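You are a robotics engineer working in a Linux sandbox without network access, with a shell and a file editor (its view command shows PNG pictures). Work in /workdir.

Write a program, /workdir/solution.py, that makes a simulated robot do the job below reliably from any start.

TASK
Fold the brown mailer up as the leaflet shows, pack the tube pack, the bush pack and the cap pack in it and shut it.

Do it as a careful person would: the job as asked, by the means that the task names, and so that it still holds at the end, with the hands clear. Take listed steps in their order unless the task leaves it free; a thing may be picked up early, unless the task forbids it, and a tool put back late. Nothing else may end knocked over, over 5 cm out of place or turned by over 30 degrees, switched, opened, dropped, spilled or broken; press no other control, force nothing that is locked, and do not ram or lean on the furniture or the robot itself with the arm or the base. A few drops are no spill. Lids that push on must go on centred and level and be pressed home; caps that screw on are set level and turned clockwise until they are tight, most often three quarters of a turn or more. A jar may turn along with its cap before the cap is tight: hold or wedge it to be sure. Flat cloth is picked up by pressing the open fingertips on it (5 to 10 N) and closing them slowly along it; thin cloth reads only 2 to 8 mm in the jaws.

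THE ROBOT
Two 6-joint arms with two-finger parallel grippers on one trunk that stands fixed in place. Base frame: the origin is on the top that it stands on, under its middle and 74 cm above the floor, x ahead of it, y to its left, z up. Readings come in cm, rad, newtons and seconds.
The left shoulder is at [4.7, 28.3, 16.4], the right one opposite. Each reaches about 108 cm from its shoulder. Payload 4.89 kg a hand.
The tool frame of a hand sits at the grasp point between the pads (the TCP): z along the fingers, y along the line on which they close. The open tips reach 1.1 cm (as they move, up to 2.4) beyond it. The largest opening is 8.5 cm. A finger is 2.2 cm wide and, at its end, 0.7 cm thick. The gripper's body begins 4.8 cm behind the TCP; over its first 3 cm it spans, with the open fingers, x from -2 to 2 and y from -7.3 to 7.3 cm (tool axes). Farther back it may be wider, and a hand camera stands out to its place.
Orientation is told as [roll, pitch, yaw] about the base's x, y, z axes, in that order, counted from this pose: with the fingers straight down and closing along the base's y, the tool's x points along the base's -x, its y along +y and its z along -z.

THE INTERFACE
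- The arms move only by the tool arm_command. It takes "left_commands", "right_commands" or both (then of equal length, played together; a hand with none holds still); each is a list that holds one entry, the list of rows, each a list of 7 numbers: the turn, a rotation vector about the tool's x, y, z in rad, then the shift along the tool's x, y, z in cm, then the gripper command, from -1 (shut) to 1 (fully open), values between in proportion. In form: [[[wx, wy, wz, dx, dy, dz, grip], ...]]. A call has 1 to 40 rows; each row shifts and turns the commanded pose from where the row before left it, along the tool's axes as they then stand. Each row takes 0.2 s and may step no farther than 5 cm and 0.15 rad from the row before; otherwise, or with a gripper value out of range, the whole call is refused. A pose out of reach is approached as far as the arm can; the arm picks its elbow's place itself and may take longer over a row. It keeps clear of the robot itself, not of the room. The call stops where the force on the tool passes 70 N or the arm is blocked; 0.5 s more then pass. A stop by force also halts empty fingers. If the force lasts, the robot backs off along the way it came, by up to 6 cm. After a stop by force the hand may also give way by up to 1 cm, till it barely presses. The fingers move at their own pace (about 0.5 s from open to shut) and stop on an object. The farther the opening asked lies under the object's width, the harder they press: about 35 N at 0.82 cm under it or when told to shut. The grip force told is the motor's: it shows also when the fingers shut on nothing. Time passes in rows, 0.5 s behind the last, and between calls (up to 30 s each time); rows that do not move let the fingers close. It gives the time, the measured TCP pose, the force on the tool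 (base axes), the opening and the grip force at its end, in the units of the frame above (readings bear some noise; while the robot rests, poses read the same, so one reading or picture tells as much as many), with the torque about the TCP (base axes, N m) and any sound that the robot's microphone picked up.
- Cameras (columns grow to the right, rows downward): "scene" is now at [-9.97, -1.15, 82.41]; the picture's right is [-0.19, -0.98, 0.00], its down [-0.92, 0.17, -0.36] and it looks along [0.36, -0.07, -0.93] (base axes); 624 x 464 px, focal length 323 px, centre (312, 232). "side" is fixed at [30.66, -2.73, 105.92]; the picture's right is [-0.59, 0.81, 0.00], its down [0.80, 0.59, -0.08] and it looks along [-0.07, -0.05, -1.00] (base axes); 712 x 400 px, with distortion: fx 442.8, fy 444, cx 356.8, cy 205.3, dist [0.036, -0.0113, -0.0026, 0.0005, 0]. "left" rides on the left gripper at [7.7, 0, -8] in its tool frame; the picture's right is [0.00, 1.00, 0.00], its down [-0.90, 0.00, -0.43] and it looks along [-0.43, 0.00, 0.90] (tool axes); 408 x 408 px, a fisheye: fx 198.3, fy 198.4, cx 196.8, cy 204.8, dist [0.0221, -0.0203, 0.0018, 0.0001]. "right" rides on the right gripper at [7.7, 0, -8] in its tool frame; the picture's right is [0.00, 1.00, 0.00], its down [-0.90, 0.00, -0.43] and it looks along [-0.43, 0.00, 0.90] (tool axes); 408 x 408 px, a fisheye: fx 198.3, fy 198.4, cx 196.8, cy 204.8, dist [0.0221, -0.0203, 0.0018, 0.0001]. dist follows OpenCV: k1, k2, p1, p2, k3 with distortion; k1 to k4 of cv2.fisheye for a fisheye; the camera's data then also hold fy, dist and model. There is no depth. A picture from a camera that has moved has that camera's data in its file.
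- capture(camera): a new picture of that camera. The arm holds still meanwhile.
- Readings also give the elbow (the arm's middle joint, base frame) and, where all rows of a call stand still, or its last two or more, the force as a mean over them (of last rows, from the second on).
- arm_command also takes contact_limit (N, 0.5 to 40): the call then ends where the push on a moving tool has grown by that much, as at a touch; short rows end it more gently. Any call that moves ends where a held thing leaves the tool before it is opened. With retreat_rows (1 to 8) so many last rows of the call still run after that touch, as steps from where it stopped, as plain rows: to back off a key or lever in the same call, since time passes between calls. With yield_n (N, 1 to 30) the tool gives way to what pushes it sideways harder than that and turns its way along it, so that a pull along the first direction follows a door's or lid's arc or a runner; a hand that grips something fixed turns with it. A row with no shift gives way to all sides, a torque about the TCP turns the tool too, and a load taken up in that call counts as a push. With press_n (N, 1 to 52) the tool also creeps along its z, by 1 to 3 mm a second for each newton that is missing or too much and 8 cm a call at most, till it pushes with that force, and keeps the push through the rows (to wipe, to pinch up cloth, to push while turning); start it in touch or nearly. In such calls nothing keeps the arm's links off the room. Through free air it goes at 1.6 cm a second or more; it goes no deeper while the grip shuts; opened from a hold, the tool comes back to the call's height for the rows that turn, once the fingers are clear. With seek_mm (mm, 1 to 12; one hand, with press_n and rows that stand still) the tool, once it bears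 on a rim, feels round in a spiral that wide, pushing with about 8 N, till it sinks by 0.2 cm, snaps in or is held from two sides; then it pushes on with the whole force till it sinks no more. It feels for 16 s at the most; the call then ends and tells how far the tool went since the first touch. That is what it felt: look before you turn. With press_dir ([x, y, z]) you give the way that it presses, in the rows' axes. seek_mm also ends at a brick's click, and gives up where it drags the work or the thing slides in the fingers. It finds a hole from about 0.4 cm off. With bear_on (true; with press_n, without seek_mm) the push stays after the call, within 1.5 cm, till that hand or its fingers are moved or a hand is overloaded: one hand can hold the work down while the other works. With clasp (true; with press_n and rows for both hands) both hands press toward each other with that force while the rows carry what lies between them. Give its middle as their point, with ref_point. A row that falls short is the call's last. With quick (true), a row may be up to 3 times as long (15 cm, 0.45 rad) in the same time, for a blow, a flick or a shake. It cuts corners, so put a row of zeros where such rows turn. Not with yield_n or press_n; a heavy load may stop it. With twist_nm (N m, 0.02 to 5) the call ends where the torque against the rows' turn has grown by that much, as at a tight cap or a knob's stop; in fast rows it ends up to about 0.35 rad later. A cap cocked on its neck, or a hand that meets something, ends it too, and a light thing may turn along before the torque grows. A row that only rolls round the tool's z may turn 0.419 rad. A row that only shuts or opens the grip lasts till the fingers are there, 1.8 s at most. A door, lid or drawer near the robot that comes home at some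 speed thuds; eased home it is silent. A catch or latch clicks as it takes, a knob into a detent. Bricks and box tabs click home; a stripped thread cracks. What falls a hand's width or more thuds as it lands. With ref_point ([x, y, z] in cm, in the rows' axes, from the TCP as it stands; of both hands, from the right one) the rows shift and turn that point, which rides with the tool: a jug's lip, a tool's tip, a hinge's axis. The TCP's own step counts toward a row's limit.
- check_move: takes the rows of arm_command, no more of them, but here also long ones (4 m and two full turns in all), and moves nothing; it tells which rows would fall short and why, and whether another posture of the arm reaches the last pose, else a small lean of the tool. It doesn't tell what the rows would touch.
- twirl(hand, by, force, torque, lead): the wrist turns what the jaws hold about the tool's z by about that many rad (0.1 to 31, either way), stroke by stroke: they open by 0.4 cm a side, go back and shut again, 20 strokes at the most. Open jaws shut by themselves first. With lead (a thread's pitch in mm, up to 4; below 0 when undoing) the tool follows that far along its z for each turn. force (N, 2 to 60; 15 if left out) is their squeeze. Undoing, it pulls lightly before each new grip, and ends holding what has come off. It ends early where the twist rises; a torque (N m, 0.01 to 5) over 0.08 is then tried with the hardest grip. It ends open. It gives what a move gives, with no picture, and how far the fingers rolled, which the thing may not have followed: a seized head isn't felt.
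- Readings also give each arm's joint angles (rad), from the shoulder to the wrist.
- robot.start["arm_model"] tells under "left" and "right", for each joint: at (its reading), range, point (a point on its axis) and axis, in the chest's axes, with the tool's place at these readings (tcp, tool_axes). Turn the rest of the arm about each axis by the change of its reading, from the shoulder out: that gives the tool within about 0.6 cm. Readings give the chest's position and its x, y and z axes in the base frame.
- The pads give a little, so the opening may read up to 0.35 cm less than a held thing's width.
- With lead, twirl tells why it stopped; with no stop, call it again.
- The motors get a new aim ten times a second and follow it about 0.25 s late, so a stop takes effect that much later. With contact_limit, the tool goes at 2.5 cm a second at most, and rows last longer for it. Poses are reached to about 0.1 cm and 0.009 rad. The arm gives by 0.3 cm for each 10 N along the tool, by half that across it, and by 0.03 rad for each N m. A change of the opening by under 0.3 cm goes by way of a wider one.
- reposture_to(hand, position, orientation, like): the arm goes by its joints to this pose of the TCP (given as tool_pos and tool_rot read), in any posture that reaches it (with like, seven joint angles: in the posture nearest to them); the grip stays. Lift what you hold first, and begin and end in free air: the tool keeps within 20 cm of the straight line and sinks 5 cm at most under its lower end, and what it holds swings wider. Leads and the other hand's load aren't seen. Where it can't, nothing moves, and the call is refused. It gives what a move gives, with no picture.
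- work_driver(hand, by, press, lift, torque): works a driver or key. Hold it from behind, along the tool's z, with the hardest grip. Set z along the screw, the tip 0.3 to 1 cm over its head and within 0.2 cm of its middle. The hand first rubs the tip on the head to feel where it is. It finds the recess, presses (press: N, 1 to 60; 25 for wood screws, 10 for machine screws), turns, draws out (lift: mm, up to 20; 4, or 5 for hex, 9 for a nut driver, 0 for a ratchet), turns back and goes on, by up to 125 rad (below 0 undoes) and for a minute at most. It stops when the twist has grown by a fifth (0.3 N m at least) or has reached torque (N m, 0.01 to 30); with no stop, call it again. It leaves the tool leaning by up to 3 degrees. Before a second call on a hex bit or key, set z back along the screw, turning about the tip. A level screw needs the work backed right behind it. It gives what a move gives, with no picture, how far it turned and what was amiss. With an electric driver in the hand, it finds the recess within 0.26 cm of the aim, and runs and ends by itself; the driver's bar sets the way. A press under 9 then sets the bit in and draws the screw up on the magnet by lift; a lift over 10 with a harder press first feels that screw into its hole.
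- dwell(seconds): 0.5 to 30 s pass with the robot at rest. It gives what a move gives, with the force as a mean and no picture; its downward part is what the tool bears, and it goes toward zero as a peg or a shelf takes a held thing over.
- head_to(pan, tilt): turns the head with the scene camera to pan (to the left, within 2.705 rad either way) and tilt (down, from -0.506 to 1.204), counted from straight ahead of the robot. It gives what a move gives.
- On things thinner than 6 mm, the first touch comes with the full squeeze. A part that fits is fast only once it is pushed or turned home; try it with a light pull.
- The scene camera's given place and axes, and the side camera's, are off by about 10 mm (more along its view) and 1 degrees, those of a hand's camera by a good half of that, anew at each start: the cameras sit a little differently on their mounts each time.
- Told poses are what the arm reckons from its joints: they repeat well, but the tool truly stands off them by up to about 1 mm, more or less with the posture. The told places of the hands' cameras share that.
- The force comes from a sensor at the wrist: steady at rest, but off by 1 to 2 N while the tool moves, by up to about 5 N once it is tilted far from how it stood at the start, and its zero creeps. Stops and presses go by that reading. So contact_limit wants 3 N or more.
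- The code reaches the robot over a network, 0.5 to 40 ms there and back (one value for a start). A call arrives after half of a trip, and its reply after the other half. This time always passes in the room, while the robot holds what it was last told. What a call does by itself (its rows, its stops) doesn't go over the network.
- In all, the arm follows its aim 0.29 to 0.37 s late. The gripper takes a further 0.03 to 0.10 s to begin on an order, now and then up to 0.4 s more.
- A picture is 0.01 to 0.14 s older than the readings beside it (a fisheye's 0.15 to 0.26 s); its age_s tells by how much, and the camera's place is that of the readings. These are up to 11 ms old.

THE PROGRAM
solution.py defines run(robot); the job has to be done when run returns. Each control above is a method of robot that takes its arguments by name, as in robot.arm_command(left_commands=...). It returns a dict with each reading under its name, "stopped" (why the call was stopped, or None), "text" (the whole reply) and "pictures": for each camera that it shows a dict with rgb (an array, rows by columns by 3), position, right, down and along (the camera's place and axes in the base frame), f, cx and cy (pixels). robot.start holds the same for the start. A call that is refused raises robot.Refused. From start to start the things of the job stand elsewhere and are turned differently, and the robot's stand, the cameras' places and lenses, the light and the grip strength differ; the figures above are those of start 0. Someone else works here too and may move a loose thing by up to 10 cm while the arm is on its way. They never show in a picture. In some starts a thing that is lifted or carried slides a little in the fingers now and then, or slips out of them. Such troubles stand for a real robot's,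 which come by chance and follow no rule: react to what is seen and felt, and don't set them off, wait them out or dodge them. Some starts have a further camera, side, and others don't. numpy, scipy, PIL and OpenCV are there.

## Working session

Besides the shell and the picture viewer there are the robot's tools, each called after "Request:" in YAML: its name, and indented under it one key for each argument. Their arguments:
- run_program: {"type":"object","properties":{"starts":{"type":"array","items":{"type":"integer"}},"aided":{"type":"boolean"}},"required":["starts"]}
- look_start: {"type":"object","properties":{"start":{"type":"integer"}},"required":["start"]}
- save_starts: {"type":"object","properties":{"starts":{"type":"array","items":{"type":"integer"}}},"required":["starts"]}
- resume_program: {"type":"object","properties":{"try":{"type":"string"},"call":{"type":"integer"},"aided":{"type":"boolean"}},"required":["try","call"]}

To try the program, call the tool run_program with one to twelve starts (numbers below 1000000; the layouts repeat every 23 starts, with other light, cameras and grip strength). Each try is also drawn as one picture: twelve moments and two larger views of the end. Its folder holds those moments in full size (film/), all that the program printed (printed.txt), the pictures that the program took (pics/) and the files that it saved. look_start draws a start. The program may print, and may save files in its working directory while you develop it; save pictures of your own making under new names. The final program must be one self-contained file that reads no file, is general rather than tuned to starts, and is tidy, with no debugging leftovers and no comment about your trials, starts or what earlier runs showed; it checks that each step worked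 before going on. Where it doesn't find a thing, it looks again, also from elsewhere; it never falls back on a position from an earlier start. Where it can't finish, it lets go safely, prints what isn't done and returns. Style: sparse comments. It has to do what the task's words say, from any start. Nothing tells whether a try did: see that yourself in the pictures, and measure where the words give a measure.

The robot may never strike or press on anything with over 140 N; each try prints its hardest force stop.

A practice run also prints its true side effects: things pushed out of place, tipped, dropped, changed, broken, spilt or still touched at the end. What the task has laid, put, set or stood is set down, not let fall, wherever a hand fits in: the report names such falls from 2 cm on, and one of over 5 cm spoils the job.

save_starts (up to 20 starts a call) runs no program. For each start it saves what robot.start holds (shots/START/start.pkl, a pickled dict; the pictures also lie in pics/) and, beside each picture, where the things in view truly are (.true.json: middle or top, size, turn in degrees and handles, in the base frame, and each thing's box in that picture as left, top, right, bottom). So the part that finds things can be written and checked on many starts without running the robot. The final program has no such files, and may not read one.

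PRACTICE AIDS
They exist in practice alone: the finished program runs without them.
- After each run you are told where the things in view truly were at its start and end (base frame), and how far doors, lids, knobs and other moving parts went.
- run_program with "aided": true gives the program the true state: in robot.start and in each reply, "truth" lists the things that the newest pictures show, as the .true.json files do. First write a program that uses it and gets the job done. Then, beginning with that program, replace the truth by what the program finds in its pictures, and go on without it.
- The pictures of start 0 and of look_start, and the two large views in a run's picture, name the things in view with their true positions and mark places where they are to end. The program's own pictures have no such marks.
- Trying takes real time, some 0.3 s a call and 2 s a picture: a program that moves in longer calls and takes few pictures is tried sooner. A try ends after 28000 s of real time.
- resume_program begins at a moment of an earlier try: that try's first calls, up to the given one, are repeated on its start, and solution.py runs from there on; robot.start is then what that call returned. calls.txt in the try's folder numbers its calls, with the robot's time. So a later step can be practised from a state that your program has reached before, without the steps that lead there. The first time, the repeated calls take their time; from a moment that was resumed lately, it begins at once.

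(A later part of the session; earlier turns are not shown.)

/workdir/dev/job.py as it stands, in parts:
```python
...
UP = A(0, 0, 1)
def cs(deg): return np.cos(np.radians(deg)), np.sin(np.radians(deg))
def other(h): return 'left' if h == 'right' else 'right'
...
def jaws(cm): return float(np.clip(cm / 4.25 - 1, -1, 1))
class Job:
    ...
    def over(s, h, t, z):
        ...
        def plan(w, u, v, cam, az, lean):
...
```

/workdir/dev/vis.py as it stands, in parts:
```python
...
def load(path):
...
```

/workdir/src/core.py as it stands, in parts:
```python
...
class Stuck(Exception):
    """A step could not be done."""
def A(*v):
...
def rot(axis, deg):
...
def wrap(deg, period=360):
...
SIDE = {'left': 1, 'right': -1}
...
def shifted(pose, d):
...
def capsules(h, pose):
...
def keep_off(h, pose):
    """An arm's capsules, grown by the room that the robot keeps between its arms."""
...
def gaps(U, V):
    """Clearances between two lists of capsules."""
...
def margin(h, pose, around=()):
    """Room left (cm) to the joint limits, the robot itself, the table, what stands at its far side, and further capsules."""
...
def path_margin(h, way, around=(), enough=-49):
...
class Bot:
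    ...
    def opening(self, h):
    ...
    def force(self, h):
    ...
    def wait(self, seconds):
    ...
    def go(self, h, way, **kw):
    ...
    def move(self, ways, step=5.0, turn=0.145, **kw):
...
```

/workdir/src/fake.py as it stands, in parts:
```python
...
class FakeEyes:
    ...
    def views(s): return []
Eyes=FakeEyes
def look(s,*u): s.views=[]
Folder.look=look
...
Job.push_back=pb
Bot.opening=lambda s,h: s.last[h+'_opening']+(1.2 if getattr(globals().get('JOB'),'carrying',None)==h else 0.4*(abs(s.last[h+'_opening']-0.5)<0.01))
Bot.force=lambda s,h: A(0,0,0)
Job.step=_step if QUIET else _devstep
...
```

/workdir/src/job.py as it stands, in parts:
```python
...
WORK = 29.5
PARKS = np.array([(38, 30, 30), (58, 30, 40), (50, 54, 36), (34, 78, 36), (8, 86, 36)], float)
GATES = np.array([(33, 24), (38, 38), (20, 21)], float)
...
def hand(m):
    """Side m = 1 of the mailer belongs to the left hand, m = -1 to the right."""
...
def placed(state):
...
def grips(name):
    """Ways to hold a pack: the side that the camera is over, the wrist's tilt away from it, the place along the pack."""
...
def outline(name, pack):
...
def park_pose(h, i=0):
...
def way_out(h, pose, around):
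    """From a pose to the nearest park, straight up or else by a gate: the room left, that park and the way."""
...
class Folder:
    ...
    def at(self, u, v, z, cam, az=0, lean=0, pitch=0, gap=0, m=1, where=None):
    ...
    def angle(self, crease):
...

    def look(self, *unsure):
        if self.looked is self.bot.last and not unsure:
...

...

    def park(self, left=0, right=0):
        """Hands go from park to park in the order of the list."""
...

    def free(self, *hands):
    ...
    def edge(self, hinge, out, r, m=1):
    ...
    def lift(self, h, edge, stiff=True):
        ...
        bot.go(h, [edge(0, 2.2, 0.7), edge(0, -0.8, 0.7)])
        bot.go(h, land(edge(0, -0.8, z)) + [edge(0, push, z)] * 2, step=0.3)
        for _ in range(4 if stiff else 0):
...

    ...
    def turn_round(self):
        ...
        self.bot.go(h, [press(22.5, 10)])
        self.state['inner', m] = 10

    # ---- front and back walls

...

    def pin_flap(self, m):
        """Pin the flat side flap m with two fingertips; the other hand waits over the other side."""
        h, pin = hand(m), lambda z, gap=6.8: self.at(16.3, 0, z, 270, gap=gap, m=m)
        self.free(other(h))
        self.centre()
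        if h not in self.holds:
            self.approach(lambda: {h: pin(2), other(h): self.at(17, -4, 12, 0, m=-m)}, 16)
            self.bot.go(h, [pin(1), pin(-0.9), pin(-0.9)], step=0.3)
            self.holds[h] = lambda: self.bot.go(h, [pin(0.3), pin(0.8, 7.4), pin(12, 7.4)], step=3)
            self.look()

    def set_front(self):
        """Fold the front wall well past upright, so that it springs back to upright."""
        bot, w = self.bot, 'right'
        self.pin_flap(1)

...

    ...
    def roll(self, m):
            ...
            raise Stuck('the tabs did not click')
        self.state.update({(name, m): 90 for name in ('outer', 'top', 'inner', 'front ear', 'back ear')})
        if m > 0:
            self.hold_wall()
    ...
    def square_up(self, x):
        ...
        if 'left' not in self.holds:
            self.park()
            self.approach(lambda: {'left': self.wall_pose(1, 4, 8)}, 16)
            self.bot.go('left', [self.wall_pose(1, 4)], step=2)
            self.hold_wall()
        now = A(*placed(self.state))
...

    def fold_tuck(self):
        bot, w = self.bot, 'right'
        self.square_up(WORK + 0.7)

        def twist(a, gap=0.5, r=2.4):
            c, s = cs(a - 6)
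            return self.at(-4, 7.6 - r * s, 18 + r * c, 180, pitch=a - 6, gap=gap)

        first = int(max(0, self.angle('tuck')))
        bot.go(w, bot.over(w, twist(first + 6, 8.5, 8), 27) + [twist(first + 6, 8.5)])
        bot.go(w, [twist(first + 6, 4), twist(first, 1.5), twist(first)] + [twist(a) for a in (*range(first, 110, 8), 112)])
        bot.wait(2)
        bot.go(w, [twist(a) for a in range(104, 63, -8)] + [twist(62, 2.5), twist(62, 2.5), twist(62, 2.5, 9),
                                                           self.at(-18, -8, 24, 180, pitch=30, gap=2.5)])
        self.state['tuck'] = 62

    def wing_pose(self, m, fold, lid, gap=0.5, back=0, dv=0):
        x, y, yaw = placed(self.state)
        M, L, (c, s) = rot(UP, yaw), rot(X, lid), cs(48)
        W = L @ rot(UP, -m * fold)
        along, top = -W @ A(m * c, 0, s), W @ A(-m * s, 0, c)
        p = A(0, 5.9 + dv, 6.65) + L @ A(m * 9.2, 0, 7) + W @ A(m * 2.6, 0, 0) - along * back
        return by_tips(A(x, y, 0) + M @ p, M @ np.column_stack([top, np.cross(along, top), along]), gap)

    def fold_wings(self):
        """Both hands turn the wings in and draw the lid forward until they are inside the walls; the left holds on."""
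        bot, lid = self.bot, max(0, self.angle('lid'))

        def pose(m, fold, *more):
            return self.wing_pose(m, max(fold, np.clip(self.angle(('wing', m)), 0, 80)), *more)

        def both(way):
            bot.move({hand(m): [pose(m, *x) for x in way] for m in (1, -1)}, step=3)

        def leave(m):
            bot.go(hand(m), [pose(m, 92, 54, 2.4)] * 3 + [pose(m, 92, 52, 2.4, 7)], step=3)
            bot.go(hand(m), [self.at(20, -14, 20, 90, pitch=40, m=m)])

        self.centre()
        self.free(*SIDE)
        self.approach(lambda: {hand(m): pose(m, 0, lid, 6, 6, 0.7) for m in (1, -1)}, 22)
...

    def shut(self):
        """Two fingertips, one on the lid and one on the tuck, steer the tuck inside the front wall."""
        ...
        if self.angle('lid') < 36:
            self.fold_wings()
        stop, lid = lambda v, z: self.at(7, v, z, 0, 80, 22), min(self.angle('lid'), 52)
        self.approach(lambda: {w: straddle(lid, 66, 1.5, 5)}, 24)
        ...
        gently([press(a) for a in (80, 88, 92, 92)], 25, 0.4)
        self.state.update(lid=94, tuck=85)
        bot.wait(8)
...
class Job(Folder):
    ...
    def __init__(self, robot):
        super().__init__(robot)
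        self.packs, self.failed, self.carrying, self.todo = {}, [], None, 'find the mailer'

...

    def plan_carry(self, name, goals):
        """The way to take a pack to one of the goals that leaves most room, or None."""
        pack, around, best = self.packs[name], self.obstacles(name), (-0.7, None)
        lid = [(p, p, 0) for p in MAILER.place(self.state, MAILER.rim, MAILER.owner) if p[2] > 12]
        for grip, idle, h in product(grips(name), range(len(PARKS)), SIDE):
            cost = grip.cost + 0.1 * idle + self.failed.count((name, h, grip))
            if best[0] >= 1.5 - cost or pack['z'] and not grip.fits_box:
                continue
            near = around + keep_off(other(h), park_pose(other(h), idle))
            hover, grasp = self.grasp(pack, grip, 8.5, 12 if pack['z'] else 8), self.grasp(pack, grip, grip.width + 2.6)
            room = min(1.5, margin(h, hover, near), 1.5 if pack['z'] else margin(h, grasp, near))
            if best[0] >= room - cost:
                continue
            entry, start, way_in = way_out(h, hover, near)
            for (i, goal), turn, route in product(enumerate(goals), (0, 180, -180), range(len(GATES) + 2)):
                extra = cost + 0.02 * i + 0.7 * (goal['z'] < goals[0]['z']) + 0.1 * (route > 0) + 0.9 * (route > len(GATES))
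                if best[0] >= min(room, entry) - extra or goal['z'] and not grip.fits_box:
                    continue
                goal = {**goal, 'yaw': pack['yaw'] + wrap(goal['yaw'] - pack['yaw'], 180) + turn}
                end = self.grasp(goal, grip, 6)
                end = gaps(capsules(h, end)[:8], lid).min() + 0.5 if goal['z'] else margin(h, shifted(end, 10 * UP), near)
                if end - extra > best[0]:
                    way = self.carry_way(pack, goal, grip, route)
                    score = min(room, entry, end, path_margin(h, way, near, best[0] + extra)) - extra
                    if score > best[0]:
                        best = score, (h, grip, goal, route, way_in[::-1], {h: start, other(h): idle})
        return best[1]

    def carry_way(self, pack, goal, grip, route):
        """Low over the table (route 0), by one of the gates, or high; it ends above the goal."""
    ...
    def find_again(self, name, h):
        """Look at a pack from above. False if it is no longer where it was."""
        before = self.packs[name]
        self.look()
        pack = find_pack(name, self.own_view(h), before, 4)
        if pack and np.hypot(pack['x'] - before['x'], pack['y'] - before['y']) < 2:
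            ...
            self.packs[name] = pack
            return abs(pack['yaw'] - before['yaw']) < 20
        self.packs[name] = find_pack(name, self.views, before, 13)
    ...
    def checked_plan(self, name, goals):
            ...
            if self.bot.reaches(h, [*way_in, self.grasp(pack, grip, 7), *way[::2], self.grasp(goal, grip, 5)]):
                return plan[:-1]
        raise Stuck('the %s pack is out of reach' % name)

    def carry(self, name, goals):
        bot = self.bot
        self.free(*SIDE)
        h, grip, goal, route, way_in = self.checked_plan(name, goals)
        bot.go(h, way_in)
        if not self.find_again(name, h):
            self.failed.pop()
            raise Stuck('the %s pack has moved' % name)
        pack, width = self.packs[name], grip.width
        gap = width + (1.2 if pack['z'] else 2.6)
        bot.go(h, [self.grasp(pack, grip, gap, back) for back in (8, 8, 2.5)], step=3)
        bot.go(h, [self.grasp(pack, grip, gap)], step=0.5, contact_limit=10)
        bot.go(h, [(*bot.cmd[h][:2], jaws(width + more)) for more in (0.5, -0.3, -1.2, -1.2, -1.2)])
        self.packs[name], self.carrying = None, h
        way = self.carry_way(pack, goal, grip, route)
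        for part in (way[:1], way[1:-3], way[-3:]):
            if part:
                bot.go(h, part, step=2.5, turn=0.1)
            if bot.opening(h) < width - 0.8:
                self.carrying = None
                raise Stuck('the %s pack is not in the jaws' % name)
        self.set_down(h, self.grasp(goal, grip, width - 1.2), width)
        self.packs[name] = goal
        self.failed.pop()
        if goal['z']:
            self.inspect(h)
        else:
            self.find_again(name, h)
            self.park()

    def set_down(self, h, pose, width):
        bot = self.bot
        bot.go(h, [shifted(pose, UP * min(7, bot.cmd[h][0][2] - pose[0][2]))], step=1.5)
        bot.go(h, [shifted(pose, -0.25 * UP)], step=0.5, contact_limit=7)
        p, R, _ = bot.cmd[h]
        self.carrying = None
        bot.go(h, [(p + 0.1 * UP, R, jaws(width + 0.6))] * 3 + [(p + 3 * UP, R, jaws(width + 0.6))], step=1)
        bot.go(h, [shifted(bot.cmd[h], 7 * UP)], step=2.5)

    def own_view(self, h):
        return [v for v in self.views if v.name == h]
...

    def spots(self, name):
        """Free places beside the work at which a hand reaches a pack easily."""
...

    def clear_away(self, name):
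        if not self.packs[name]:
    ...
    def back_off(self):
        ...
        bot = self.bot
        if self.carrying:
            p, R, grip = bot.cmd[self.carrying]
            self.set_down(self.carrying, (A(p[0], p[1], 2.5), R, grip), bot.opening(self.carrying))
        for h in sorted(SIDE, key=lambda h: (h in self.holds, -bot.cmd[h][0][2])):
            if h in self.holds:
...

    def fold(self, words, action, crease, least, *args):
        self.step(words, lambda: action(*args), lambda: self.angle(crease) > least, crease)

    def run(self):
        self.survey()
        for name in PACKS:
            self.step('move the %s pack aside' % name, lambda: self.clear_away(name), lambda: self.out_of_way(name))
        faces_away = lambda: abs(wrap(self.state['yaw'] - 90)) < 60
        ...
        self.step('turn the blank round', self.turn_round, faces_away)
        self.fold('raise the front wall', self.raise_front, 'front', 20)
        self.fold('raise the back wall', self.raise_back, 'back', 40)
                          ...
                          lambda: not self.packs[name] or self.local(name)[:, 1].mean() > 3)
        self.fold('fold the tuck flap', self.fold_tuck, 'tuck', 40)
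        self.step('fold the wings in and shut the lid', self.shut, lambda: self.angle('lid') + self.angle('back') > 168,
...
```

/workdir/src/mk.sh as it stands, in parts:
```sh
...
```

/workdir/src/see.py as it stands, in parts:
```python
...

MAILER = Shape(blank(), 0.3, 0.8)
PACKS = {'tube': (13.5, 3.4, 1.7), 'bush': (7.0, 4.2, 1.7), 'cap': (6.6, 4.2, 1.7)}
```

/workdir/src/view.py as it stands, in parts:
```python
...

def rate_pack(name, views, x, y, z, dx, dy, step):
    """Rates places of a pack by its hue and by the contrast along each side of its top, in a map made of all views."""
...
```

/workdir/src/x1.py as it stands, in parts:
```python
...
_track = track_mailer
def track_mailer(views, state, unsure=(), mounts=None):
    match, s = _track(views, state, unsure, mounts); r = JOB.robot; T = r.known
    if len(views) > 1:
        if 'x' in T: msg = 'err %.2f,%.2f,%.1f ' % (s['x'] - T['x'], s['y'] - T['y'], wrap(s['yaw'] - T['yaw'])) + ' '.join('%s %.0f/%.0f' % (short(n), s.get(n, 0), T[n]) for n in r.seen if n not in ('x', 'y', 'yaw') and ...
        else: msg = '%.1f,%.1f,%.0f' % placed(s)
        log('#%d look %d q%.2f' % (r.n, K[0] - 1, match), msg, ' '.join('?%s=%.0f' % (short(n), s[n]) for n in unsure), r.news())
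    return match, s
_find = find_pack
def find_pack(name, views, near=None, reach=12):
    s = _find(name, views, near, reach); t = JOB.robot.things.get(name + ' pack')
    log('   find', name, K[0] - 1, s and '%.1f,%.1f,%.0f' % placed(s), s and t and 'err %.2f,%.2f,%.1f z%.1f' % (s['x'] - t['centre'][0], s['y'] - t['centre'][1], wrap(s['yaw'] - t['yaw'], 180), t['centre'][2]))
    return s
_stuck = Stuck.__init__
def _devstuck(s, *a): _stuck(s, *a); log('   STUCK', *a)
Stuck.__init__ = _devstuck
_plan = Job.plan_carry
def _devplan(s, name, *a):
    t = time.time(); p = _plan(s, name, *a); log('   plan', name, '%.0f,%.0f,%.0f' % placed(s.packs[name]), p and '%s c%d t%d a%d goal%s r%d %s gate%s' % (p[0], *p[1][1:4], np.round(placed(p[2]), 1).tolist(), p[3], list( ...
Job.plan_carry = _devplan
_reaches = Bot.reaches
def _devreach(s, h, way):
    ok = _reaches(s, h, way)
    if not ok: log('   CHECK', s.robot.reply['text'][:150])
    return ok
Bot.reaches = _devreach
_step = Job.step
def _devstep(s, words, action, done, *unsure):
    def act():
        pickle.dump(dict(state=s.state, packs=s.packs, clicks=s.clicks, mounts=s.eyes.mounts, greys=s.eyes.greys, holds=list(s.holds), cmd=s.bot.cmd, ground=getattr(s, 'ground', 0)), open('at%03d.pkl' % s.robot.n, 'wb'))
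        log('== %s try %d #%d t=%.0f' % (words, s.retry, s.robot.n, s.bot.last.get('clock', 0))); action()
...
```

```bash
cd /workdir/src; cp job.py job_053.py.bak; cp view.py view_053.py.bak; python3 - <<'E'
import re
s=open('job.py').read()
def rep(a,b,n=1):
    global s
    assert s.count(a)==n,(s.count(a),a); s=s.replace(a,b)
def between(a,b,new):
    global s
    i=s.index(a); j=s.index(b,i); s=s[:i]+new+s[j:]

# look
between("    def look(self, *unsure):","    def park(",'''    def swung(self, pose, v, z, angle):
        """A pose turned forward about a line along the mailer."""
        x, y, yaw = placed(self.state)
        M = rot(UP, yaw)
        pivot, Q = A(x, y, 0) + M @ A(0, v, z), rot(M @ X, angle)
        return pivot + Q @ (pose[0] - pivot), Q @ pose[1], pose[2]

    def look(self, *unsure):
        """Bring the mailer's state up to date, unless an arm hides it; gives how far it has moved."""
        if self.looked is self.bot.last and not unsure:
            return 0
        self.views, before = self.eyes.views(), A(*placed(self.state))
        if overlap(self.views, self.state)[1] < 150 and not unsure:
            return 0
        match, state = track_mailer(self.views, self.state, unsure)
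        if match < 0.55:
            raise Stuck('the mailer is not seen as expected')
        self.state, self.looked = state, self.bot.last
        return np.abs(wrap(A(*placed(state)) - before) * (1, 1, 0.3)).max()

    def approach(self, plan, z):
        """Take the hands to the poses that plan() gives, again if the mailer is no longer where it was."""
        for _ in range(3):
            self.bot.move({h: self.bot.over(h, pose, z) for h, pose in plan().items()})
            moved = self.look()
            if moved < 1:
                return
            if moved > 2.5:
                break
        raise Stuck('the mailer has moved')

''')
rep("[edge(0, push, z)] * 2, step=0.3)","[edge(0, push, z)] * 2, step=0.12)",3)
rep('''        self.state['inner', m] = 10
''','''        self.state['inner', m] = 10
        self.park()
''')
between("    def pin_flap(self, m):","    def set_front(",'''    def pin_flap(self, m):
        """Pin the flat side flap m with two fingertips; the other hand waits over the other side."""
        bot, h, pin = self.bot, hand(m), lambda z, gap=6.8: self.at(16.3, 1.3 * (m > 0), z, 270, gap=gap, m=m)
        self.free(other(h))
        self.centre()
        if h not in self.holds:
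            self.approach(lambda: {h: pin(2), other(h): self.at(17, -4, 12, 0, m=-m)}, 16)
            bot.go(h, [pin(1), pin(-0.9), pin(-0.9)], step=0.3)
            self.holds[h] = lambda: bot.go(h, [pin(0.3), pin(0.8, 7.4), pin(12, 7.4)], step=3)
            self.look()
        if bot.force(h)[2] < 20:
            bot.go(h, [shifted(bot.cmd[h], UP * (bot.force(h)[2] - 33) / 30)] * 2, step=0.3)

''')
rep('''        self.state.update({(name, m): 90 for name in ('outer', 'top', 'inner', 'front ear', 'back ear')})
''','''        self.state.update(finished(m))
''')
between("    def fold_tuck(self):","    def shut(",'''    def fold_tuck(self):
        bot, w = self.bot, 'right'
        self.square_up(WORK - 1)

        def twist(a, gap=0.5, back=0):
            return self.swung(self.at(-3 - 0.6 * back, 7.6, 20.6 + 0.8 * back, 180, 180, 36, gap=gap), 7.6, 18, a - 6)

        first = int(max(0, self.angle('tuck')))
        bot.go(w, bot.over(w, twist(first + 6, 8.5, 7), 27) + [twist(first + 6, 8.5)])
        bot.go(w, [twist(first + 6, 4), twist(first, 1.5), twist(first)] + [twist(a) for a in (*range(first, 110, 8), 112)])
        bot.wait(2)
        bot.go(w, [twist(a) for a in range(104, 63, -8)] + [twist(62, 2.5), twist(62, 2.5), twist(62, 2.5, 8),
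                                                           self.at(-18, -6, 24, 180, pitch=30, gap=2.5)])
        self.state['tuck'] = 62

    def on_lid(self, m, lid, u, ahead, up, back, az, lean, gap):
        """Fingertips beside the lid, which leans forward by so much; the hand comes from above and from az."""
        pose = self.at(u, 5.9 - ahead, 6.65 + up, az + 180, az, lean, gap=gap, m=m)
        return self.swung(shifted(pose, -back * pose[1][:, 2]), 5.9, 6.65, lid)

    def both(self, pose, way, **kw):
        self.bot.move({hand(m): [pose(m, *x) for x in way] for m in (1, -1)}, **kw)

    def crease_wings(self):
        lid = max(0, self.angle('lid'))

        def twist(m, a, gap=0.5, back=0, behind=0):
            a = max(a, np.clip(self.angle(('wing', m)), 0, 60))
            return self.on_lid(m, lid, 9.2 + 2.6 * cs(a)[0], 2.6 * cs(a)[1] - behind, 7, back, -a, 42, gap)

        self.centre()
        self.free(*SIDE)
        self.approach(lambda: {hand(m): twist(m, 0, 6, 6, 0.7) for m in (1, -1)}, 22)
        self.both(twist, [(0, 6, 0, 0.7), (0, 3, 0, 0.5), (0, 1.5), (0,), (0,)] + [(a,) for a in (*range(0, 97, 8), 96)], step=3)
        self.both(twist, [(a,) for a in range(88, 47, -8)] + [(48, 2.5)] * 2 + [(48, 2.5, 7), (0, 2.5, 7)], step=3)
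        self.state.update({('wing', m): 52 for m in (1, -1)})

    def lower_lid(self):
        """Both hands pinch the wings flat on the lid and draw it forward; the left holds on."""
        bot = self.bot

        def hem(m, a, lid, back=0, behind=0.2):
            c, s = cs(a)
            gap = (2.6 * s + 0.3 + behind) * (a < 180)
            return self.on_lid(m, lid, 10 + 3 * c, gap / 2 - 0.15 * (a < 180) - behind, 7.5, back, 0, 50, gap)

        def leave(m):
            bot.go(hand(m), [hem(m, a, 52) for a in (165, 165, 150, 135, 120, 105, 90)] + [hem(m, 90, 52, 8)], step=2)
            bot.go(hand(m), [self.at(20, -6, 20, 180, 0, 30, gap=3, m=m)])

        self.centre()
        self.free(*SIDE)
        self.approach(lambda: {hand(m): hem(m, 50, max(0, self.angle('lid')), 5, 1.2) for m in (1, -1)}, 22)
        lid = max(0, self.angle('lid'))
        self.both(hem, [(50, lid, 1, 1.2), (70, lid, 0, 1.2), (90, lid, 0, 1.2), (105, lid, 0, 0.8)]
                  + [(a, lid) for a in (120, 135, 150, 165)] + [(180, lid, 0, 0)] * 3, step=1)
        for h in SIDE:
            self.check_pinch(h)
        self.both(hem, [(180, a, 0, 0) for a in np.linspace(lid, 54, 12)], step=3)
        self.holds['left'] = lambda: leave(1)
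        self.state.update({'lid': 52, ('wing', 1): 170, ('wing', -1): 90})
        leave(-1)

''')
rep("            self.fold_wings()\n","            self.lower_lid()\n")
rep("        self.state.update(lid=94, tuck=85)","        self.state.update({'lid': 94, 'tuck': 85, ('wing', 1): 90})")
rep("self.packs, self.failed, self.carrying, self.todo = {}, [], None, 'find the mailer'","self.packs, self.failed, self.todo = {}, [], 'find the mailer'")
between("    def plan_carry(","    def carry_way(",'''    def plan_carry(self, name, goals):
        """The way to take a pack to one of the goals that has most room for its cost, or None."""
        pack, around, best = self.packs[name], self.obstacles(name), (-99, None)
        lid = [(p, p, 0) for p in MAILER.place(self.state, MAILER.rim, MAILER.owner) if p[2] > 12]
        needed = lambda cost: max(best[0] + cost, -0.3)
        for grip, idle, h in product(grips(name), range(len(PARKS)), SIDE):
            cost = grip.cost + 0.1 * idle + self.failed.count((name, h, grip))
            if needed(cost) >= 1.5 or pack['z'] and not grip.fits_box:
                continue
            near = around + keep_off(other(h), park_pose(other(h), idle))
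            hover, grasp = self.grasp(pack, grip, 8.5, 12 if pack['z'] else 8), self.grasp(pack, grip, grip.width + 2.6)
            room = min(1.5, margin(h, hover, near), 1.5 if pack['z'] else margin(h, grasp, near))
            if needed(cost) >= room:
                continue
            entry, start, way_in = way_out(h, hover, near)
            for (i, goal), turn, route in product(enumerate(goals), (0, 180, -180), range(len(GATES) + 2)):
                extra = cost + 0.02 * i + 0.7 * (goal['z'] < goals[0]['z']) + 0.1 * (route > 0) + 0.9 * (route > len(GATES))
                if needed(extra) >= min(room, entry) or goal['z'] and not grip.fits_box:
                    continue
                goal = {**goal, 'yaw': pack['yaw'] + wrap(goal['yaw'] - pack['yaw'], 180) + turn}
                end = self.grasp(goal, grip, 6)
                end = gaps(capsules(h, end)[:8], lid).min() + 0.2 if goal['z'] else margin(h, shifted(end, 10 * UP), near)
                if end > needed(extra):
                    least = min(room, entry, end, path_margin(h, self.carry_way(pack, goal, grip, route), near, needed(extra)))
                    if least > needed(extra):
                        best = least - extra, (h, grip, goal, route, way_in[::-1], {h: start, other(h): idle})
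        return best[1]

''')
rep('''        """Look at a pack from above. False if it is no longer where it was."""
        before = self.packs[name]
        self.look()
''','''        """Look at a pack from above. False if it or the mailer is no longer where it was."""
        before, moved = self.packs[name], self.look()
''')
rep("            return abs(pack['yaw'] - before['yaw']) < 20","            return abs(pack['yaw'] - before['yaw']) < 20 and moved < 1")
between("    def carry(self, name, goals):","    def own_view(",'''    def carry(self, name, goals):
        bot = self.bot
        self.free(*SIDE)
        h, grip, goal, route, way_in = self.checked_plan(name, goals)
        bot.go(h, way_in)
        if not self.find_again(name, h):
            self.failed.pop()
            raise Stuck('something has moved')
        pack, width = self.packs[name], grip.width
        gap = width + (1.2 if pack['z'] else 2.6)
        way = self.carry_way(pack, goal, grip, route)

        def put_back():
            i = min(range(len(way)), key=lambda i: np.linalg.norm(way[i][0] - bot.cmd[h][0]))
            bot.go(h, way[i::-1], step=2.5, turn=0.1)
            self.lower(h, self.grasp(pack, grip, width - 1.2))
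            self.release(h, width)

        bot.go(h, [self.grasp(pack, grip, gap, back) for back in (8, 8, 2.5)], step=3)
        bot.go(h, [self.grasp(pack, grip, gap)], step=0.5, contact_limit=10)
        self.packs[name] = None
        if bot.cmd[h][0][2] > self.grasp(pack, grip, gap)[0][2] + 0.7:
            raise Stuck('a finger has landed on the %s pack' % name)
        bot.go(h, [(*bot.cmd[h][:2], jaws(width + more)) for more in (0.5, -0.3, -1.2, -1.2, -1.2)])
        self.holds[h] = put_back
        for part in filter(None, (way[:1], way[1:-3], way[-3:])):
            bot.go(h, part, step=2.5, turn=0.1)
            if bot.opening(h) < width - 0.8:
                del self.holds[h]
                raise Stuck('the %s pack is not in the jaws' % name)
        if self.lower(h, self.grasp(goal, grip, width - 1.2)) > 1.9:
            raise Stuck('something is in the way of the %s pack' % name)
        del self.holds[h]
        self.release(h, width)
        self.packs[name] = goal
        self.failed.pop()
        if goal['z']:
            self.inspect(h)
        else:
            self.find_again(name, h)
            self.park()

    def lower(self, h, pose):
        """Down to a pose or to the first touch; gives the height that is left."""
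        bot = self.bot
        bot.go(h, [shifted(pose, UP * min(7, bot.cmd[h][0][2] - pose[0][2]))], step=1.5)
        bot.go(h, [shifted(pose, -0.25 * UP)], step=0.5, contact_limit=7)
        return bot.cmd[h][0][2] - pose[0][2]

    def release(self, h, width):
        p, R, _ = self.bot.cmd[h]
        self.bot.go(h, [(p + z * UP, R, jaws(width + 0.6)) for z in (0.1, 0.1, 0.1, 3)], step=1)
        self.bot.go(h, [shifted(self.bot.cmd[h], 7 * UP)], step=2.5)

''')
rep('''        if self.carrying:
            p, R, grip = bot.cmd[self.carrying]
            self.set_down(self.carrying, (A(p[0], p[1], 2.5), R, grip), bot.opening(self.carrying))
''','')
between("    def fold(self, words,","    def run(self):",'''    def fold(self, words, action, crease, least, most, *args):
        self.step(words, lambda: action(*args), lambda: least < self.angle(crease) < most, crease)

''')
between("        self.fold('raise the front wall'","        for name in PACKS:\n            self.step('pack",'''        self.fold('raise the front wall', self.raise_front, 'front', 20, 110)
        self.fold('raise the back wall', self.raise_back, 'back', 45, 110)
        self.fold('set the front wall upright', self.set_front, 'front', 70, 102)
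        for m in (-1, 1):
            self.fold('turn in a back ear', self.back_ear, ('back ear', m), 55, 130, m)
            self.fold('turn in a front ear', self.front_ear, ('front ear', m), 60, 130, m)
        for m in (1, -1):
            self.fold('crease an inner wall', self.crease_inner, ('inner', m), 55, 130, m)
            self.fold('raise a side wall', self.crease_outer, ('outer', m), 30, 130, m)
            self.step('roll a side wall over the ears', lambda: self.roll(m), lambda: self.clicks[m])
''')
between("        self.fold('fold the tuck flap'","        self.park()\n\n\ndef run",'''        wings = ('wing', 1), ('wing', -1)
        self.fold('fold the tuck flap', self.fold_tuck, 'tuck', 40, 130)
        self.step('fold the wings in', self.crease_wings, lambda: min(map(self.angle, wings)) > 35, *wings)
        self.step('shut the lid', self.shut, lambda: self.angle('lid') + self.angle('back') > 168, 'lid')
''')
open('job.py','w').write(s)

s=open('see.py').read()
rep('''MAILER = Shape(''','''def finished(m):
    """The creases that are locked once side m is rolled over."""
    return {'front': 85, 'back': 85, **{(name, m): 90 for name in ('outer', 'top', 'inner', 'front ear', 'back ear')}}


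MAILER = Shape(''')
open('see.py','w').write(s)

s=open('view.py').read()
between("def track_mailer(","def rate_pack(",'''def track_mailer(views, state, unsure=(), mounts=None):
    """How well the mailer is seen, and its state refined from the expected one; the unsure creases may be at any angle."""
    pose, results = dict(x=3, y=3, yaw=8), []
    body = MAILER.place({**state, 'x': 0, 'y': 0, 'yaw': 0}, MAILER.fill[::2, :3], MAILER.fill[::2, 3].astype(int))
    locked = [k for m in (1, -1) if state.get(('top', m), 0) > 80 for k in finished(m)]
    aloft = ('lid', ('wing', 1), ('wing', -1)) if state.get('back', 0) > 45 and state.get('lid', 0) < 45 else ()
    guesses = [(grid(24, 0, 22, 26, 1.7), np.arange(-180, 180, 7.5), ())]
    if 'x' in state:
        near = grid(state['x'], state['y'], 12, 12, 1.2), state['yaw'] + np.arange(-30, 31, 6), ()
        guesses[:0] = [(None, None, ())] + [(None, None, aloft)] * bool(aloft) + [near]

    def rate(cells, R):
        return sum(sample((2 * v.card - 1) * v.known, v.project(cells[:, None] + body @ R.T)) for v in views[:3]).sum(1)

    for cells, yaws, bent in guesses:
        now = {**state, **({} if cells is None else search(rate, cells, yaws)[1])}
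        for key in (*unsure, *bent):
            now[key] = max(np.arange(0, 111, 7.5), key=lambda a: overlap(views, {**now, key: a})[0] - 0.08 * abs(a - state.get(key, 0)))
        loose = [k for k in list(MAILER.panels)[1:] if (now.get(k) or 'ear' in k[0] or k in aloft) and k not in locked]
        now = fit(views, now, {**pose, **dict.fromkeys(loose, 1.5)}, (2.5, 1.5), mounts)
        now = fit(views, now, {**pose, **dict.fromkeys(loose, 6)}, (1.2, 0.8, 0.5, 0.4), mounts)
        good, seen = overlap(views, now)
        results.append((good / (seen + 20) - 0.02 * len(results), now))
        if results[-1][0] > 0.8:
            break
    return max(results, key=lambda r: r[0])


''')
open('view.py','w').write(s)
s=open('fake.py').read()
s=s.replace("def look(s,*u): s.views=[]","def look(s,*u): s.views=[]; return 0")
s=s.replace("(1.2 if getattr(globals().get('JOB'),'carrying',None)==h else","(1.2 if 'JOB' in globals() and getattr(JOB.holds.get(h),'__name__','')=='put_back' else")
s=s.replace("Bot.force=lambda s,h: A(0,0,0)","Bot.force=lambda s,h: A(0,0,33*(h in JOB.holds))")
open('fake.py','w').write(s)
E
./mk.sh dev.py x1.py; time python3 fake.py all | grep -v -E "^(real|time)" | grep -v -E "plan [a-z]+ [-0-9,]+ (left|right)" | cut -c1-120 | tr '\n' '|' | sed 's/start/\nstart/g' | cut -c1-330
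```

```text
start 0|   MARGIN crease_wings+9 left 25 26 -0.2 [21.9 17.  19.4]|   MARGIN crease_wings+9 right 25 26 -0.2 [ 21.9 -17.   19.4]|   MARGIN crease_wings+10 left 0 21 -0.2 [21.9 17.  19.4]|   MARGIN crease_wings+10 right 0 21 -0.2 [ 21.9 -17.   19.4]|   MARGIN lower_lid+15 left 3 4 -1.3 [23.  17.4 18.8]|   MARGIN lower_lid+15 right
start 1|   MARGIN lift+14 left 23 24 -0.9 [34.  10.3  7.9]|   MARGIN raise_flat+20 left 0 10 -0.9 [34.  10.3  7.9]|   MARGIN raise_flat+20 right 0 10 -0.9 [27.   8.6  1.3]|   MARGIN crease_wings+9 left 25 26 -0.2 [21.9 17.  19.4]|   MARGIN crease_wings+9 right 25 26 -0.2 [ 21.9 -17.   19.4]|   MARGIN crease_wings+10 left 0 21 -0
start 2|   MARGIN crease_wings+9 left 25 26 -0.2 [21.9 17.  19.4]|   MARGIN crease_wings+9 right 25 26 -0.2 [ 21.9 -17.   19.4]|   MARGIN crease_wings+10 left 0 21 -0.2 [21.9 17.  19.4]|   MARGIN crease_wings+10 right 0 21 -0.2 [ 21.9 -17.   19.4]|   MARGIN lower_lid+15 left 3 4 -1.3 [23.  17.4 18.8]|   MARGIN lower_lid+15 right
start 3|   MARGIN survey+1 right 1 12 -3.3 [ 65.9 -33.7  25.4]|   MARGIN crease_wings+9 left 25 26 -0.2 [21.9 17.  19.4]|   MARGIN crease_wings+9 right 25 26 -0.2 [ 21.9 -17.   19.4]|   MARGIN crease_wings+10 left 0 21 -0.2 [21.9 17.  19.4]|   MARGIN crease_wings+10 right 0 21 -0.2 [ 21.9 -17.   19.4]|   MARGIN lower_lid+15 left
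start 4|   MARGIN survey+1 right 0 12 -1.1 [ 65.4 -42.8  26.4]|   MARGIN crease_wings+9 left 25 26 -0.2 [21.9 17.  19.4]|   MARGIN crease_wings+9 right 25 26 -0.2 [ 21.9 -17.   19.4]|   MARGIN crease_wings+10 left 0 21 -0.2 [21.9 17.  19.4]|   MARGIN crease_wings+10 right 0 21 -0.2 [ 21.9 -17.   19.4]|   MARGIN lower_lid+15 left
start 5|   MARGIN crease_wings+9 left 25 26 -0.2 [21.9 17.  19.4]|   MARGIN crease_wings+9 right 25 26 -0.2 [ 21.9 -17.   19.4]|   MARGIN crease_wings+10 left 0 21 -0.2 [21.9 17.  19.4]|   MARGIN crease_wings+10 right 0 21 -0.2 [ 21.9 -17.   19.4]|   MARGIN lower_lid+15 left 3 4 -1.3 [23.  17.4 18.8]|   MARGIN lower_lid+15 right
start 6|   MARGIN crease_wings+9 left 25 26 -0.2 [21.9 17.  19.4]|   MARGIN crease_wings+9 right 25 26 -0.2 [ 21.9 -17.   19.4]|   MARGIN crease_wings+10 left 0 21 -0.2 [21.9 17.  19.4]|   MARGIN crease_wings+10 right 0 21 -0.2 [ 21.9 -17.   19.4]|   MARGIN lower_lid+15 left 3 4 -1.3 [23.  17.4 18.8]|   MARGIN lower_lid+15 right
start 7|   MARGIN crease_wings+9 left 25 26 -0.2 [21.9 17.  19.4]|   MARGIN crease_wings+9 right 25 26 -0.2 [ 21.9 -17.   19.4]|   MARGIN crease_wings+10 left 0 21 -0.2 [21.9 17.  19.4]|   MARGIN crease_wings+10 right 0 21 -0.2 [ 21.9 -17.   19.4]|   MARGIN lower_lid+15 left 3 4 -1.3 [23.  17.4 18.8]|   MARGIN lower_lid+15 right
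start 8|   MARGIN carry+4 right 13 20 0.0 [ 23.  -53.3  30. ]|   MARGIN carry+18 right 0 5 0.0 [ 23.  -53.3   9.7]|   MARGIN carry+19 right 0 6 0.3 [ 22.9 -50.5   5. ]|   MARGIN carry+26 right 4 10 -0.0 [ 26.2 -42.8   5.4]|   MARGIN crease_wings+9 left 25 26 -0.2 [21.9 17.  19.4]|   MARGIN crease_wings+9 right 25 26 -0.2 [ 21.9 
start 9|   MARGIN crease_wings+9 left 25 26 -0.2 [21.9 17.  19.4]|   MARGIN crease_wings+9 right 25 26 -0.2 [ 21.9 -17.   19.4]|   MARGIN crease_wings+10 left 0 21 -0.2 [21.9 17.  19.4]|   MARGIN crease_wings+10 right 0 21 -0.2 [ 21.9 -17.   19.4]|   MARGIN lower_lid+15 left 3 4 -1.3 [23.  17.4 18.8]|   MARGIN lower_lid+15 right
start 10|   MARGIN crease_wings+9 left 25 26 -0.2 [21.9 17.  19.4]|   MARGIN crease_wings+9 right 25 26 -0.2 [ 21.9 -17.   19.4]|   MARGIN crease_wings+10 left 0 21 -0.2 [21.9 17.  19.4]|   MARGIN crease_wings+10 right 0 21 -0.2 [ 21.9 -17.   19.4]|   MARGIN lower_lid+15 left 3 4 -1.3 [23.  17.4 18.8]|   MARGIN lower_lid+15 righ
start 11|   MARGIN carry+26 right 5 6 0.3 [ 25.  -32.    5.3]|   MARGIN lower+3 right 0 2 0.3 [ 25.  -32.    5.3]|   MARGIN lower+4 right 5 7 0.3 [ 25.  -32.    2.9]|   MARGIN release+2 right 4 7 0.3 [ 25.  -32.    3.5]|   MARGIN release+3 right 0 4 0.3 [ 25.  -32.    5.4]|   MARGIN park+6 right 3 19 0.3 [ 25.  -32.   21.2]|   M
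start 12|   MARGIN crease_wings+9 left 25 26 -0.2 [21.9 17.  19.4]|   MARGIN crease_wings+9 right 25 26 -0.2 [ 21.9 -17.   19.4]|   MARGIN crease_wings+10 left 0 21 -0.2 [21.9 17.  19.4]|   MARGIN crease_wings+10 right 0 21 -0.2 [ 21.9 -17.   19.4]|   MARGIN lower_lid+15 left 3 4 -1.3 [23.  17.4 18.8]|   MARGIN lower_lid+15 righ
start 13|   MARGIN crease_wings+9 left 25 26 -0.2 [21.9 17.  19.4]|   MARGIN crease_wings+9 right 25 26 -0.2 [ 21.9 -17.   19.4]|   MARGIN crease_wings+10 left 0 21 -0.2 [21.9 17.  19.4]|   MARGIN crease_wings+10 right 0 21 -0.2 [ 21.9 -17.   19.4]|   MARGIN lower_lid+15 left 3 4 -1.3 [23.  17.4 18.8]|   MARGIN lower_lid+15 righ
start 14|   plan tube 20,-38,-66 None 0.5s|   STUCK the tube pack is out of reach|   plan tube 20,-38,-66 None 0.5s|   STUCK the tube pack is out of reach|   plan tube 20,-38,-66 None 0.5s|   STUCK the tube pack is out of reach|   plan tube 20,-38,-66 None 0.5s|   STUCK the tube pack is out of reach|   plan tube 20,-38,-66 None 
start 15|   MARGIN crease_wings+9 left 25 26 -0.2 [21.9 17.  19.4]|   MARGIN crease_wings+9 right 25 26 -0.2 [ 21.9 -17.   19.4]|   MARGIN crease_wings+10 left 0 21 -0.2 [21.9 17.  19.4]|   MARGIN crease_wings+10 right 0 21 -0.2 [ 21.9 -17.   19.4]|   MARGIN lower_lid+15 left 3 4 -1.3 [23.  17.4 18.8]|   MARGIN lower_lid+15 righ
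start 16|   MARGIN crease_wings+9 left 25 26 -0.2 [21.9 17.  19.4]|   MARGIN crease_wings+9 right 25 26 -0.2 [ 21.9 -17.   19.4]|   MARGIN crease_wings+10 left 0 21 -0.2 [21.9 17.  19.4]|   MARGIN crease_wings+10 right 0 21 -0.2 [ 21.9 -17.   19.4]|   MARGIN lower_lid+15 left 3 4 -1.3 [23.  17.4 18.8]|   MARGIN lower_lid+15 righ
start 17|   MARGIN crease_wings+9 left 25 26 -0.2 [21.9 17.  19.4]|   MARGIN crease_wings+9 right 25 26 -0.2 [ 21.9 -17.   19.4]|   MARGIN crease_wings+10 left 0 21 -0.2 [21.9 17.  19.4]|   MARGIN crease_wings+10 right 0 21 -0.2 [ 21.9 -17.   19.4]|   MARGIN lower_lid+15 left 3 4 -1.3 [23.  17.4 18.8]|   MARGIN lower_lid+15 righ
start 18|   MARGIN crease_wings+9 left 25 26 -0.2 [21.9 17.  19.4]|   MARGIN crease_wings+9 right 25 26 -0.2 [ 21.9 -17.   19.4]|   MARGIN crease_wings+10 left 0 21 -0.2 [21.9 17.  19.4]|   MARGIN crease_wings+10 right 0 21 -0.2 [ 21.9 -17.   19.4]|   MARGIN lower_lid+15 left 3 4 -1.3 [23.  17.4 18.8]|   MARGIN lower_lid+15 righ
start 19|   MARGIN crease_wings+9 left 25 26 -0.2 [21.9 17.  19.4]|   MARGIN crease_wings+9 right 25 26 -0.2 [ 21.9 -17.   19.4]|   MARGIN crease_wings+10 left 0 21 -0.2 [21.9 17.  19.4]|   MARGIN crease_wings+10 right 0 21 -0.2 [ 21.9 -17.   19.4]|   MARGIN lower_lid+15 left 3 4 -1.3 [23.  17.4 18.8]|   MARGIN lower_lid+15 righ
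start 20|   MARGIN survey+1 right 0 12 -0.2 [ 63.  -12.3  25.4]|   MARGIN crease_wings+9 left 25 26 -0.2 [21.9 17.  19.4]|   MARGIN crease_wings+9 right 25 26 -0.2 [ 21.9 -17.   19.4]|   MARGIN crease_wings+10 left 0 21 -0.2 [21.9 17.  19.4]|   MARGIN crease_wings+10 right 0 21 -0.2 [ 21.9 -17.   19.4]|   MARGIN lower_lid+15 lef
start 21|   MARGIN lower+4 left 6 7 0.2 [31.8 25.1  2.5]|   MARGIN release+2 left 0 7 0.2 [31.8 25.1  2.5]|   MARGIN crease_wings+9 left 25 26 -0.2 [21.9 17.  19.4]|   MARGIN crease_wings+9 right 25 26 -0.2 [ 21.9 -17.   19.4]|   MARGIN crease_wings+10 left 0 21 -0.2 [21.9 17.  19.4]|   MARGIN crease_wings+10 right 0 21 -0.2 [ 2
start 22|   MARGIN crease_wings+9 left 25 26 -0.2 [21.9 17.  19.4]|   MARGIN crease_wings+9 right 25 26 -0.2 [ 21.9 -17.   19.4]|   MARGIN crease_wings+10 left 0 21 -0.2 [21.9 17.  19.4]|   MARGIN crease_wings+10 right 0 21 -0.2 [ 21.9 -17.   19.4]|   MARGIN lower_lid+15 left 3 4 -1.3 [23.  17.4 18.8]|   MARGIN lower_lid+15 righ
real	2m19.395s
user	2m19.327s
sys	0m0.121s
```

```bash
cd /workdir/src; cat > fk.sh <<'E'
#!/bin/bash
# compact dry run: fk.sh all|1,2
cd /workdir/src
if [ "$1" = all ]; then (python3 fake.py 0,1,2,3,4,5,6,7,8,9,10,11 > /tmp/f1.txt 2>&1 & python3 fake.py 12,13,14,15,16,17,18,19,20,21,22 > /tmp/f2.txt 2>&1; wait); cat /tmp/f1.txt /tmp/f2.txt; else python3 fake.py $1 2>&1; fi | awk '/^start/{printf "\n%s:", $2; next} /MARGIN/{ if ($6<-0.25 && !seen[$2 $6]++ && $2!~/survey/) printf " %s %s %s;", $2,$3,$6; next} /STUCK|FAILED|Error|None/{ if ($0!=q && n[$0]++<2) printf " %s;", $0; q=$0; next} /^time/{printf " t=%s", $2}' | tr -s ' ' | cut -c1-260 | tr '\n' '|' | sed 's/|/ | /g'; echo
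E
chmod +x fk.sh; cat > /tmp/t.py <<'E'
import sys
src='/workdir/src/'
exec(''.join(open(src+f).read() for f in ('core.py','see.py','view.py','job.py')))
J=Job.__new__(Job); J.state=dict(x=WORK,y=0,yaw=90,**{}); 
for m in (1,-1): J.state.update(finished(m))
J.clicks={1:2,-1:2}; J.failed=[]; J.packs={}
around=J.obstacles('tube'); pack=dict(x=20,y=-38,yaw=-66,z=0)
out=[]
for h,grip in product(SIDE,grips('tube')):
    P=J.grasp(pack,grip,8.5,8),J.grasp(pack,grip,grip.width+2.6)
    own=min(margin(h,p) for p in P)
    if own>-2:
        for i in range(5):
            near=around+keep_off(other(h),park_pose(other(h),i))
            r=min(margin(h,p,near) for p in P)
            if r>-1.5: out.append((round(r,1),round(own,1),round(way_out(h,P[0],near)[0],1),h,grip[1:4],i))
for o in sorted(out)[::-1][:14]: print(o)
E
python3 /tmp/t.py; python3 fake.py 14 | head -8; python3 - <<'E'
import json,glob
for n in (14,):
    T={}
    for f in glob.glob(f'/workdir/shots/{n}/pics/*.true.json'):
        for t in json.load(open(f))['things']: T[t['name']]=t
    print([(k,t['centre'],t['yaw']) for k,t in T.items() if 'mailer ' not in k])
E
```

```text
(np.float64(-1.4), np.float64(-1.4), np.float64(0.6), 'right', (0, 45, -4), 4)
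(np.float64(-1.4), np.float64(-1.4), np.float64(0.6), 'right', (0, 45, -4), 3)
(np.float64(-1.4), np.float64(-1.4), np.float64(0.6), 'right', (0, 45, -4), 2)
(np.float64(-1.4), np.float64(-1.4), np.float64(0.6), 'right', (0, 45, -4), 1)
(np.float64(-1.4), np.float64(-1.4), np.float64(0.6), 'right', (0, 45, -4), 0)
start 14
   plan tube 20,-38,-66 None 0.5s
   STUCK the tube pack is out of reach
   plan tube 20,-38,-66 None 0.5s
   STUCK the tube pack is out of reach
   plan tube 20,-38,-66 None 0.5s
   STUCK the tube pack is out of reach
   plan tube 20,-38,-66 None 0.4s
[('brown mailer', [28.3, -0.1, 0.2], 112.0), ('tube pack', [20.3, -38.3, 0.9], -66.0), ('bush pack', [33.7, 33.8, 0.9], -144.0), ('cap pack', [9.0, 24.4, 0.9], -53.0)]Traceback (most recent call last):
  File "<string>", line 1560, in run
  File "<string>", line 1613, in main
  File "<string>", line 1485, in run
  File "<string>", line 1455, in step
  File "<string>", line 1485, in <lambda>
  File "<string>", line 1417, in pack
  File "<string>", line 1306, in carry
  File "<string>", line 1292, in checked_plan
  File "<string>", line 1595, in _devplan
  File "<string>", line 1511, in log
BrokenPipeError: [Errno 32] Broken pipe

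During handling of the above exception, another exception occurred:

Traceback (most recent call last):
  File "/workdir/src/fake.py", line 51, in <module>
    print('start',n); f=Fake(int(n)); run(f); print('time',round(f.t))
                                      ~~~^^^
  File "<string>", line 1561, in run
  File "<string>", line 1511, in log
BrokenPipeError: [Errno 32] Broken pipe
Exception ignored on flushing sys.stdout:
BrokenPipeError: [Errno 32] Broken pipe
```

```bash
cd /workdir/src; python3 - <<'E'
s=open('job.py').read()
def rep(a,b,n=1):
    global s
    assert s.count(a)==n,(s.count(a),a); s=s.replace(a,b)
def between(a,b,new):
    global s
    i=s.index(a); j=s.index(b,i); s=s[:i]+new+s[j:]
rep('''                return plan[:-1]
        raise Stuck('the %s pack is out of reach' % name)

''','''                return plan[:-1]
        return None

    def slide(self, name):
        """Draw a pack that no grip can take away from the arm's base, with a fingertip on its top."""
        bot, pack, around, options = self.bot, self.packs[name], self.obstacles(name), []
        taken = self.taken(name, MAILER.place(self.state, MAILER.rim, MAILER.owner))

        def place(az, d):
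            return {**pack, 'x': pack['x'] + d * cs(az)[0], 'y': pack['y'] + d * cs(az)[1]}

        def tip(az, d, z, gap=0):
            return self.at(0, 0, PACKS[name][2] + z, az + 180, az, 40, gap=gap, where=(*placed(place(az, d))[:2], 0))

        for az, h, idle in product(range(0, 360, 20), SIDE, (0, 1, 3)):
            x, y, _ = placed(place(az, 8))
            if not pack['z'] and -3 < x < 32 and 14 < abs(y) < 60 and all(taken(place(az, d)) > 0.7 for d in (2, 5, 8)):
                near = around + keep_off(other(h), park_pose(other(h), idle))
                entry, start, way_in = way_out(h, tip(az, 4, 7, 8.5), near)
                if min(entry, path_margin(h, [way_in[0], tip(az, 0, 0), tip(az, 8, 0), tip(az, 8, 7)], near)) > -0.3:
                    options.append((np.hypot(x - 6, abs(y) - 42) - idle, az, h, way_in[::-1], {h: start, other(h): idle}))
        if not options:
            raise Stuck('the %s pack is out of reach' % name)
        _, az, h, way_in, parks = max(options, key=lambda o: o[0])
        self.park(**parks)
        bot.go(h, way_in)
        if not self.find_again(name, h):
            raise Stuck('something has moved')
        pack = self.packs[name]
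        bot.go(h, [tip(az, 2, 4), tip(az, 0, 1.2), tip(az, 0, 1.2)], step=2)
        bot.go(h, [tip(az, 0, -0.2)], step=0.3, contact_limit=5)
        start = shifted(bot.cmd[h], -0.25 * UP)
        bot.go(h, [start, start, shifted(start, 8 * A(*cs(az), 0))], step=0.5)
        bot.go(h, [tip(az, 8, 2), tip(az, 8, 7, 8.5)], step=2)
        self.packs[name] = place(az, 8)
        self.find_again(name, h)
        self.park()

''')
rep('''        h, grip, goal, route, way_in = self.checked_plan(name, goals)
''','''        plan = self.checked_plan(name, goals)
        if not plan:
            return self.slide(name)
        h, grip, goal, route, way_in = plan
''')
between("    def spots(self, name):","    def clear_away(",'''    def taken(self, name, points):
        """Gives the distance of a pack at any place from these points and from the other packs."""
        others = [outline(n, p) for n, p in self.packs.items() if n != name and p]
        tree = cKDTree(np.vstack([points] + others)[:, :2])
        return lambda place: tree.query(outline(name, place)[:, :2])[0].min()

    def spots(self, name):
        """Free places beside the work at which a hand reaches a pack easily."""
        taken, side = self.taken(name, self.swept()), np.sign(self.packs[name]['y'])
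        spots = [dict(x=x, y=y * m, z=0, yaw=90) for x, m in product((31.8, 25), (side, -side))
                 for y in np.arange(24, 50 - PACKS[name][0] / 2, 1.5)]
        return [s for s in spots if taken(s) > 2.8][::2]

''')
rep('''        def hem(m, a, lid, back=0, behind=0.2):
''','''        def hem(m, a, lid, back=0, behind=0.2, up=7.5):
''')
rep("gap / 2 - 0.15 * (a < 180) - behind, 7.5, back, 0, 50, gap)","gap / 2 - 0.15 * (a < 180) - behind, up, back, 0, 50, gap)")
rep("hem(m, 50, max(0, self.angle('lid')), 5, 1.2)","hem(m, 50, max(0, self.angle('lid')), 1.5, 1.2, 11)")
rep("[(50, lid, 1, 1.2), (70, lid, 0, 1.2)","[(50, lid, 1.5, 1.2), (70, lid, 0, 1.2)")
rep("[hem(m, 90, 52, 8)], step=2)\n            bot.go(hand(m), [self.at(20, -6, 20, 180, 0, 30, gap=3, m=m)])","[hem(m, 90, 52, 6)], step=2)\n            bot.go(hand(m), [self.at(19, -6, 18, 180, 0, 20, gap=3, m=m)])")
open('job.py','w').write(s)
E
./mk.sh dev.py x1.py; ./fk.sh 0,14,8,11; python3 fake.py 14 | cut -c1-120
```

```text
 | 0: t=543 | 14: plan tube 20,-38,-66 None 0.5s; t=513 | 8: t=571 | 11: t=554 | 
start 14
   plan tube 20,-38,-66 None 0.5s
   plan tube 28,-36,-66 right c0 t-15 a4 goal[29.8, -0.0, -90.0] r0 [0, 0] gate[31.0, -42.0] 0.5s
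   plan bush 34,34,-144 left c0 t15 a0 goal[30.6, 4.3, -90.0] r0 [0, 0] gate[36.0, 35.0] 0.5s
   plan cap 9,24,-53 left c180 t30 a0 goal[31.8, 24.0, 90.0] r0 [0, 0] gate[12.0, 20.0] 0.6s
   MARGIN lower+4 left 6 7 0.2 [31.8 25.1  2.5]
   MARGIN release+2 left 0 7 0.2 [31.8 25.1  2.5]
   plan cap 32,24,90 left c0 t15 a0 goal[30.6, -4.3, 90.0] r0 [0, 0] gate[32.0, 21.0] 0.9s
   MARGIN crease_wings+9 left 25 26 -0.2 [21.9 17.  19.4]
   MARGIN crease_wings+9 right 25 26 -0.2 [ 21.9 -17.   19.4]
   MARGIN crease_wings+10 left 0 21 -0.2 [21.9 17.  19.4]
   MARGIN crease_wings+10 right 0 21 -0.2 [ 21.9 -17.   19.4]
   MARGIN lower_lid+17 left 4 18 -0.2 [23.  14.7 16.5]
   MARGIN lower_lid+17 right 4 18 -0.2 [ 23.  -14.7  16.5]
   MARGIN lower_lid+21 left 0 13 -0.1 [22.6  8.8 15.7]
   MARGIN lower_lid+21 right 0 13 -0.1 [22.6 -8.8 15.7]
DONE t=513
real 7
time 513
```

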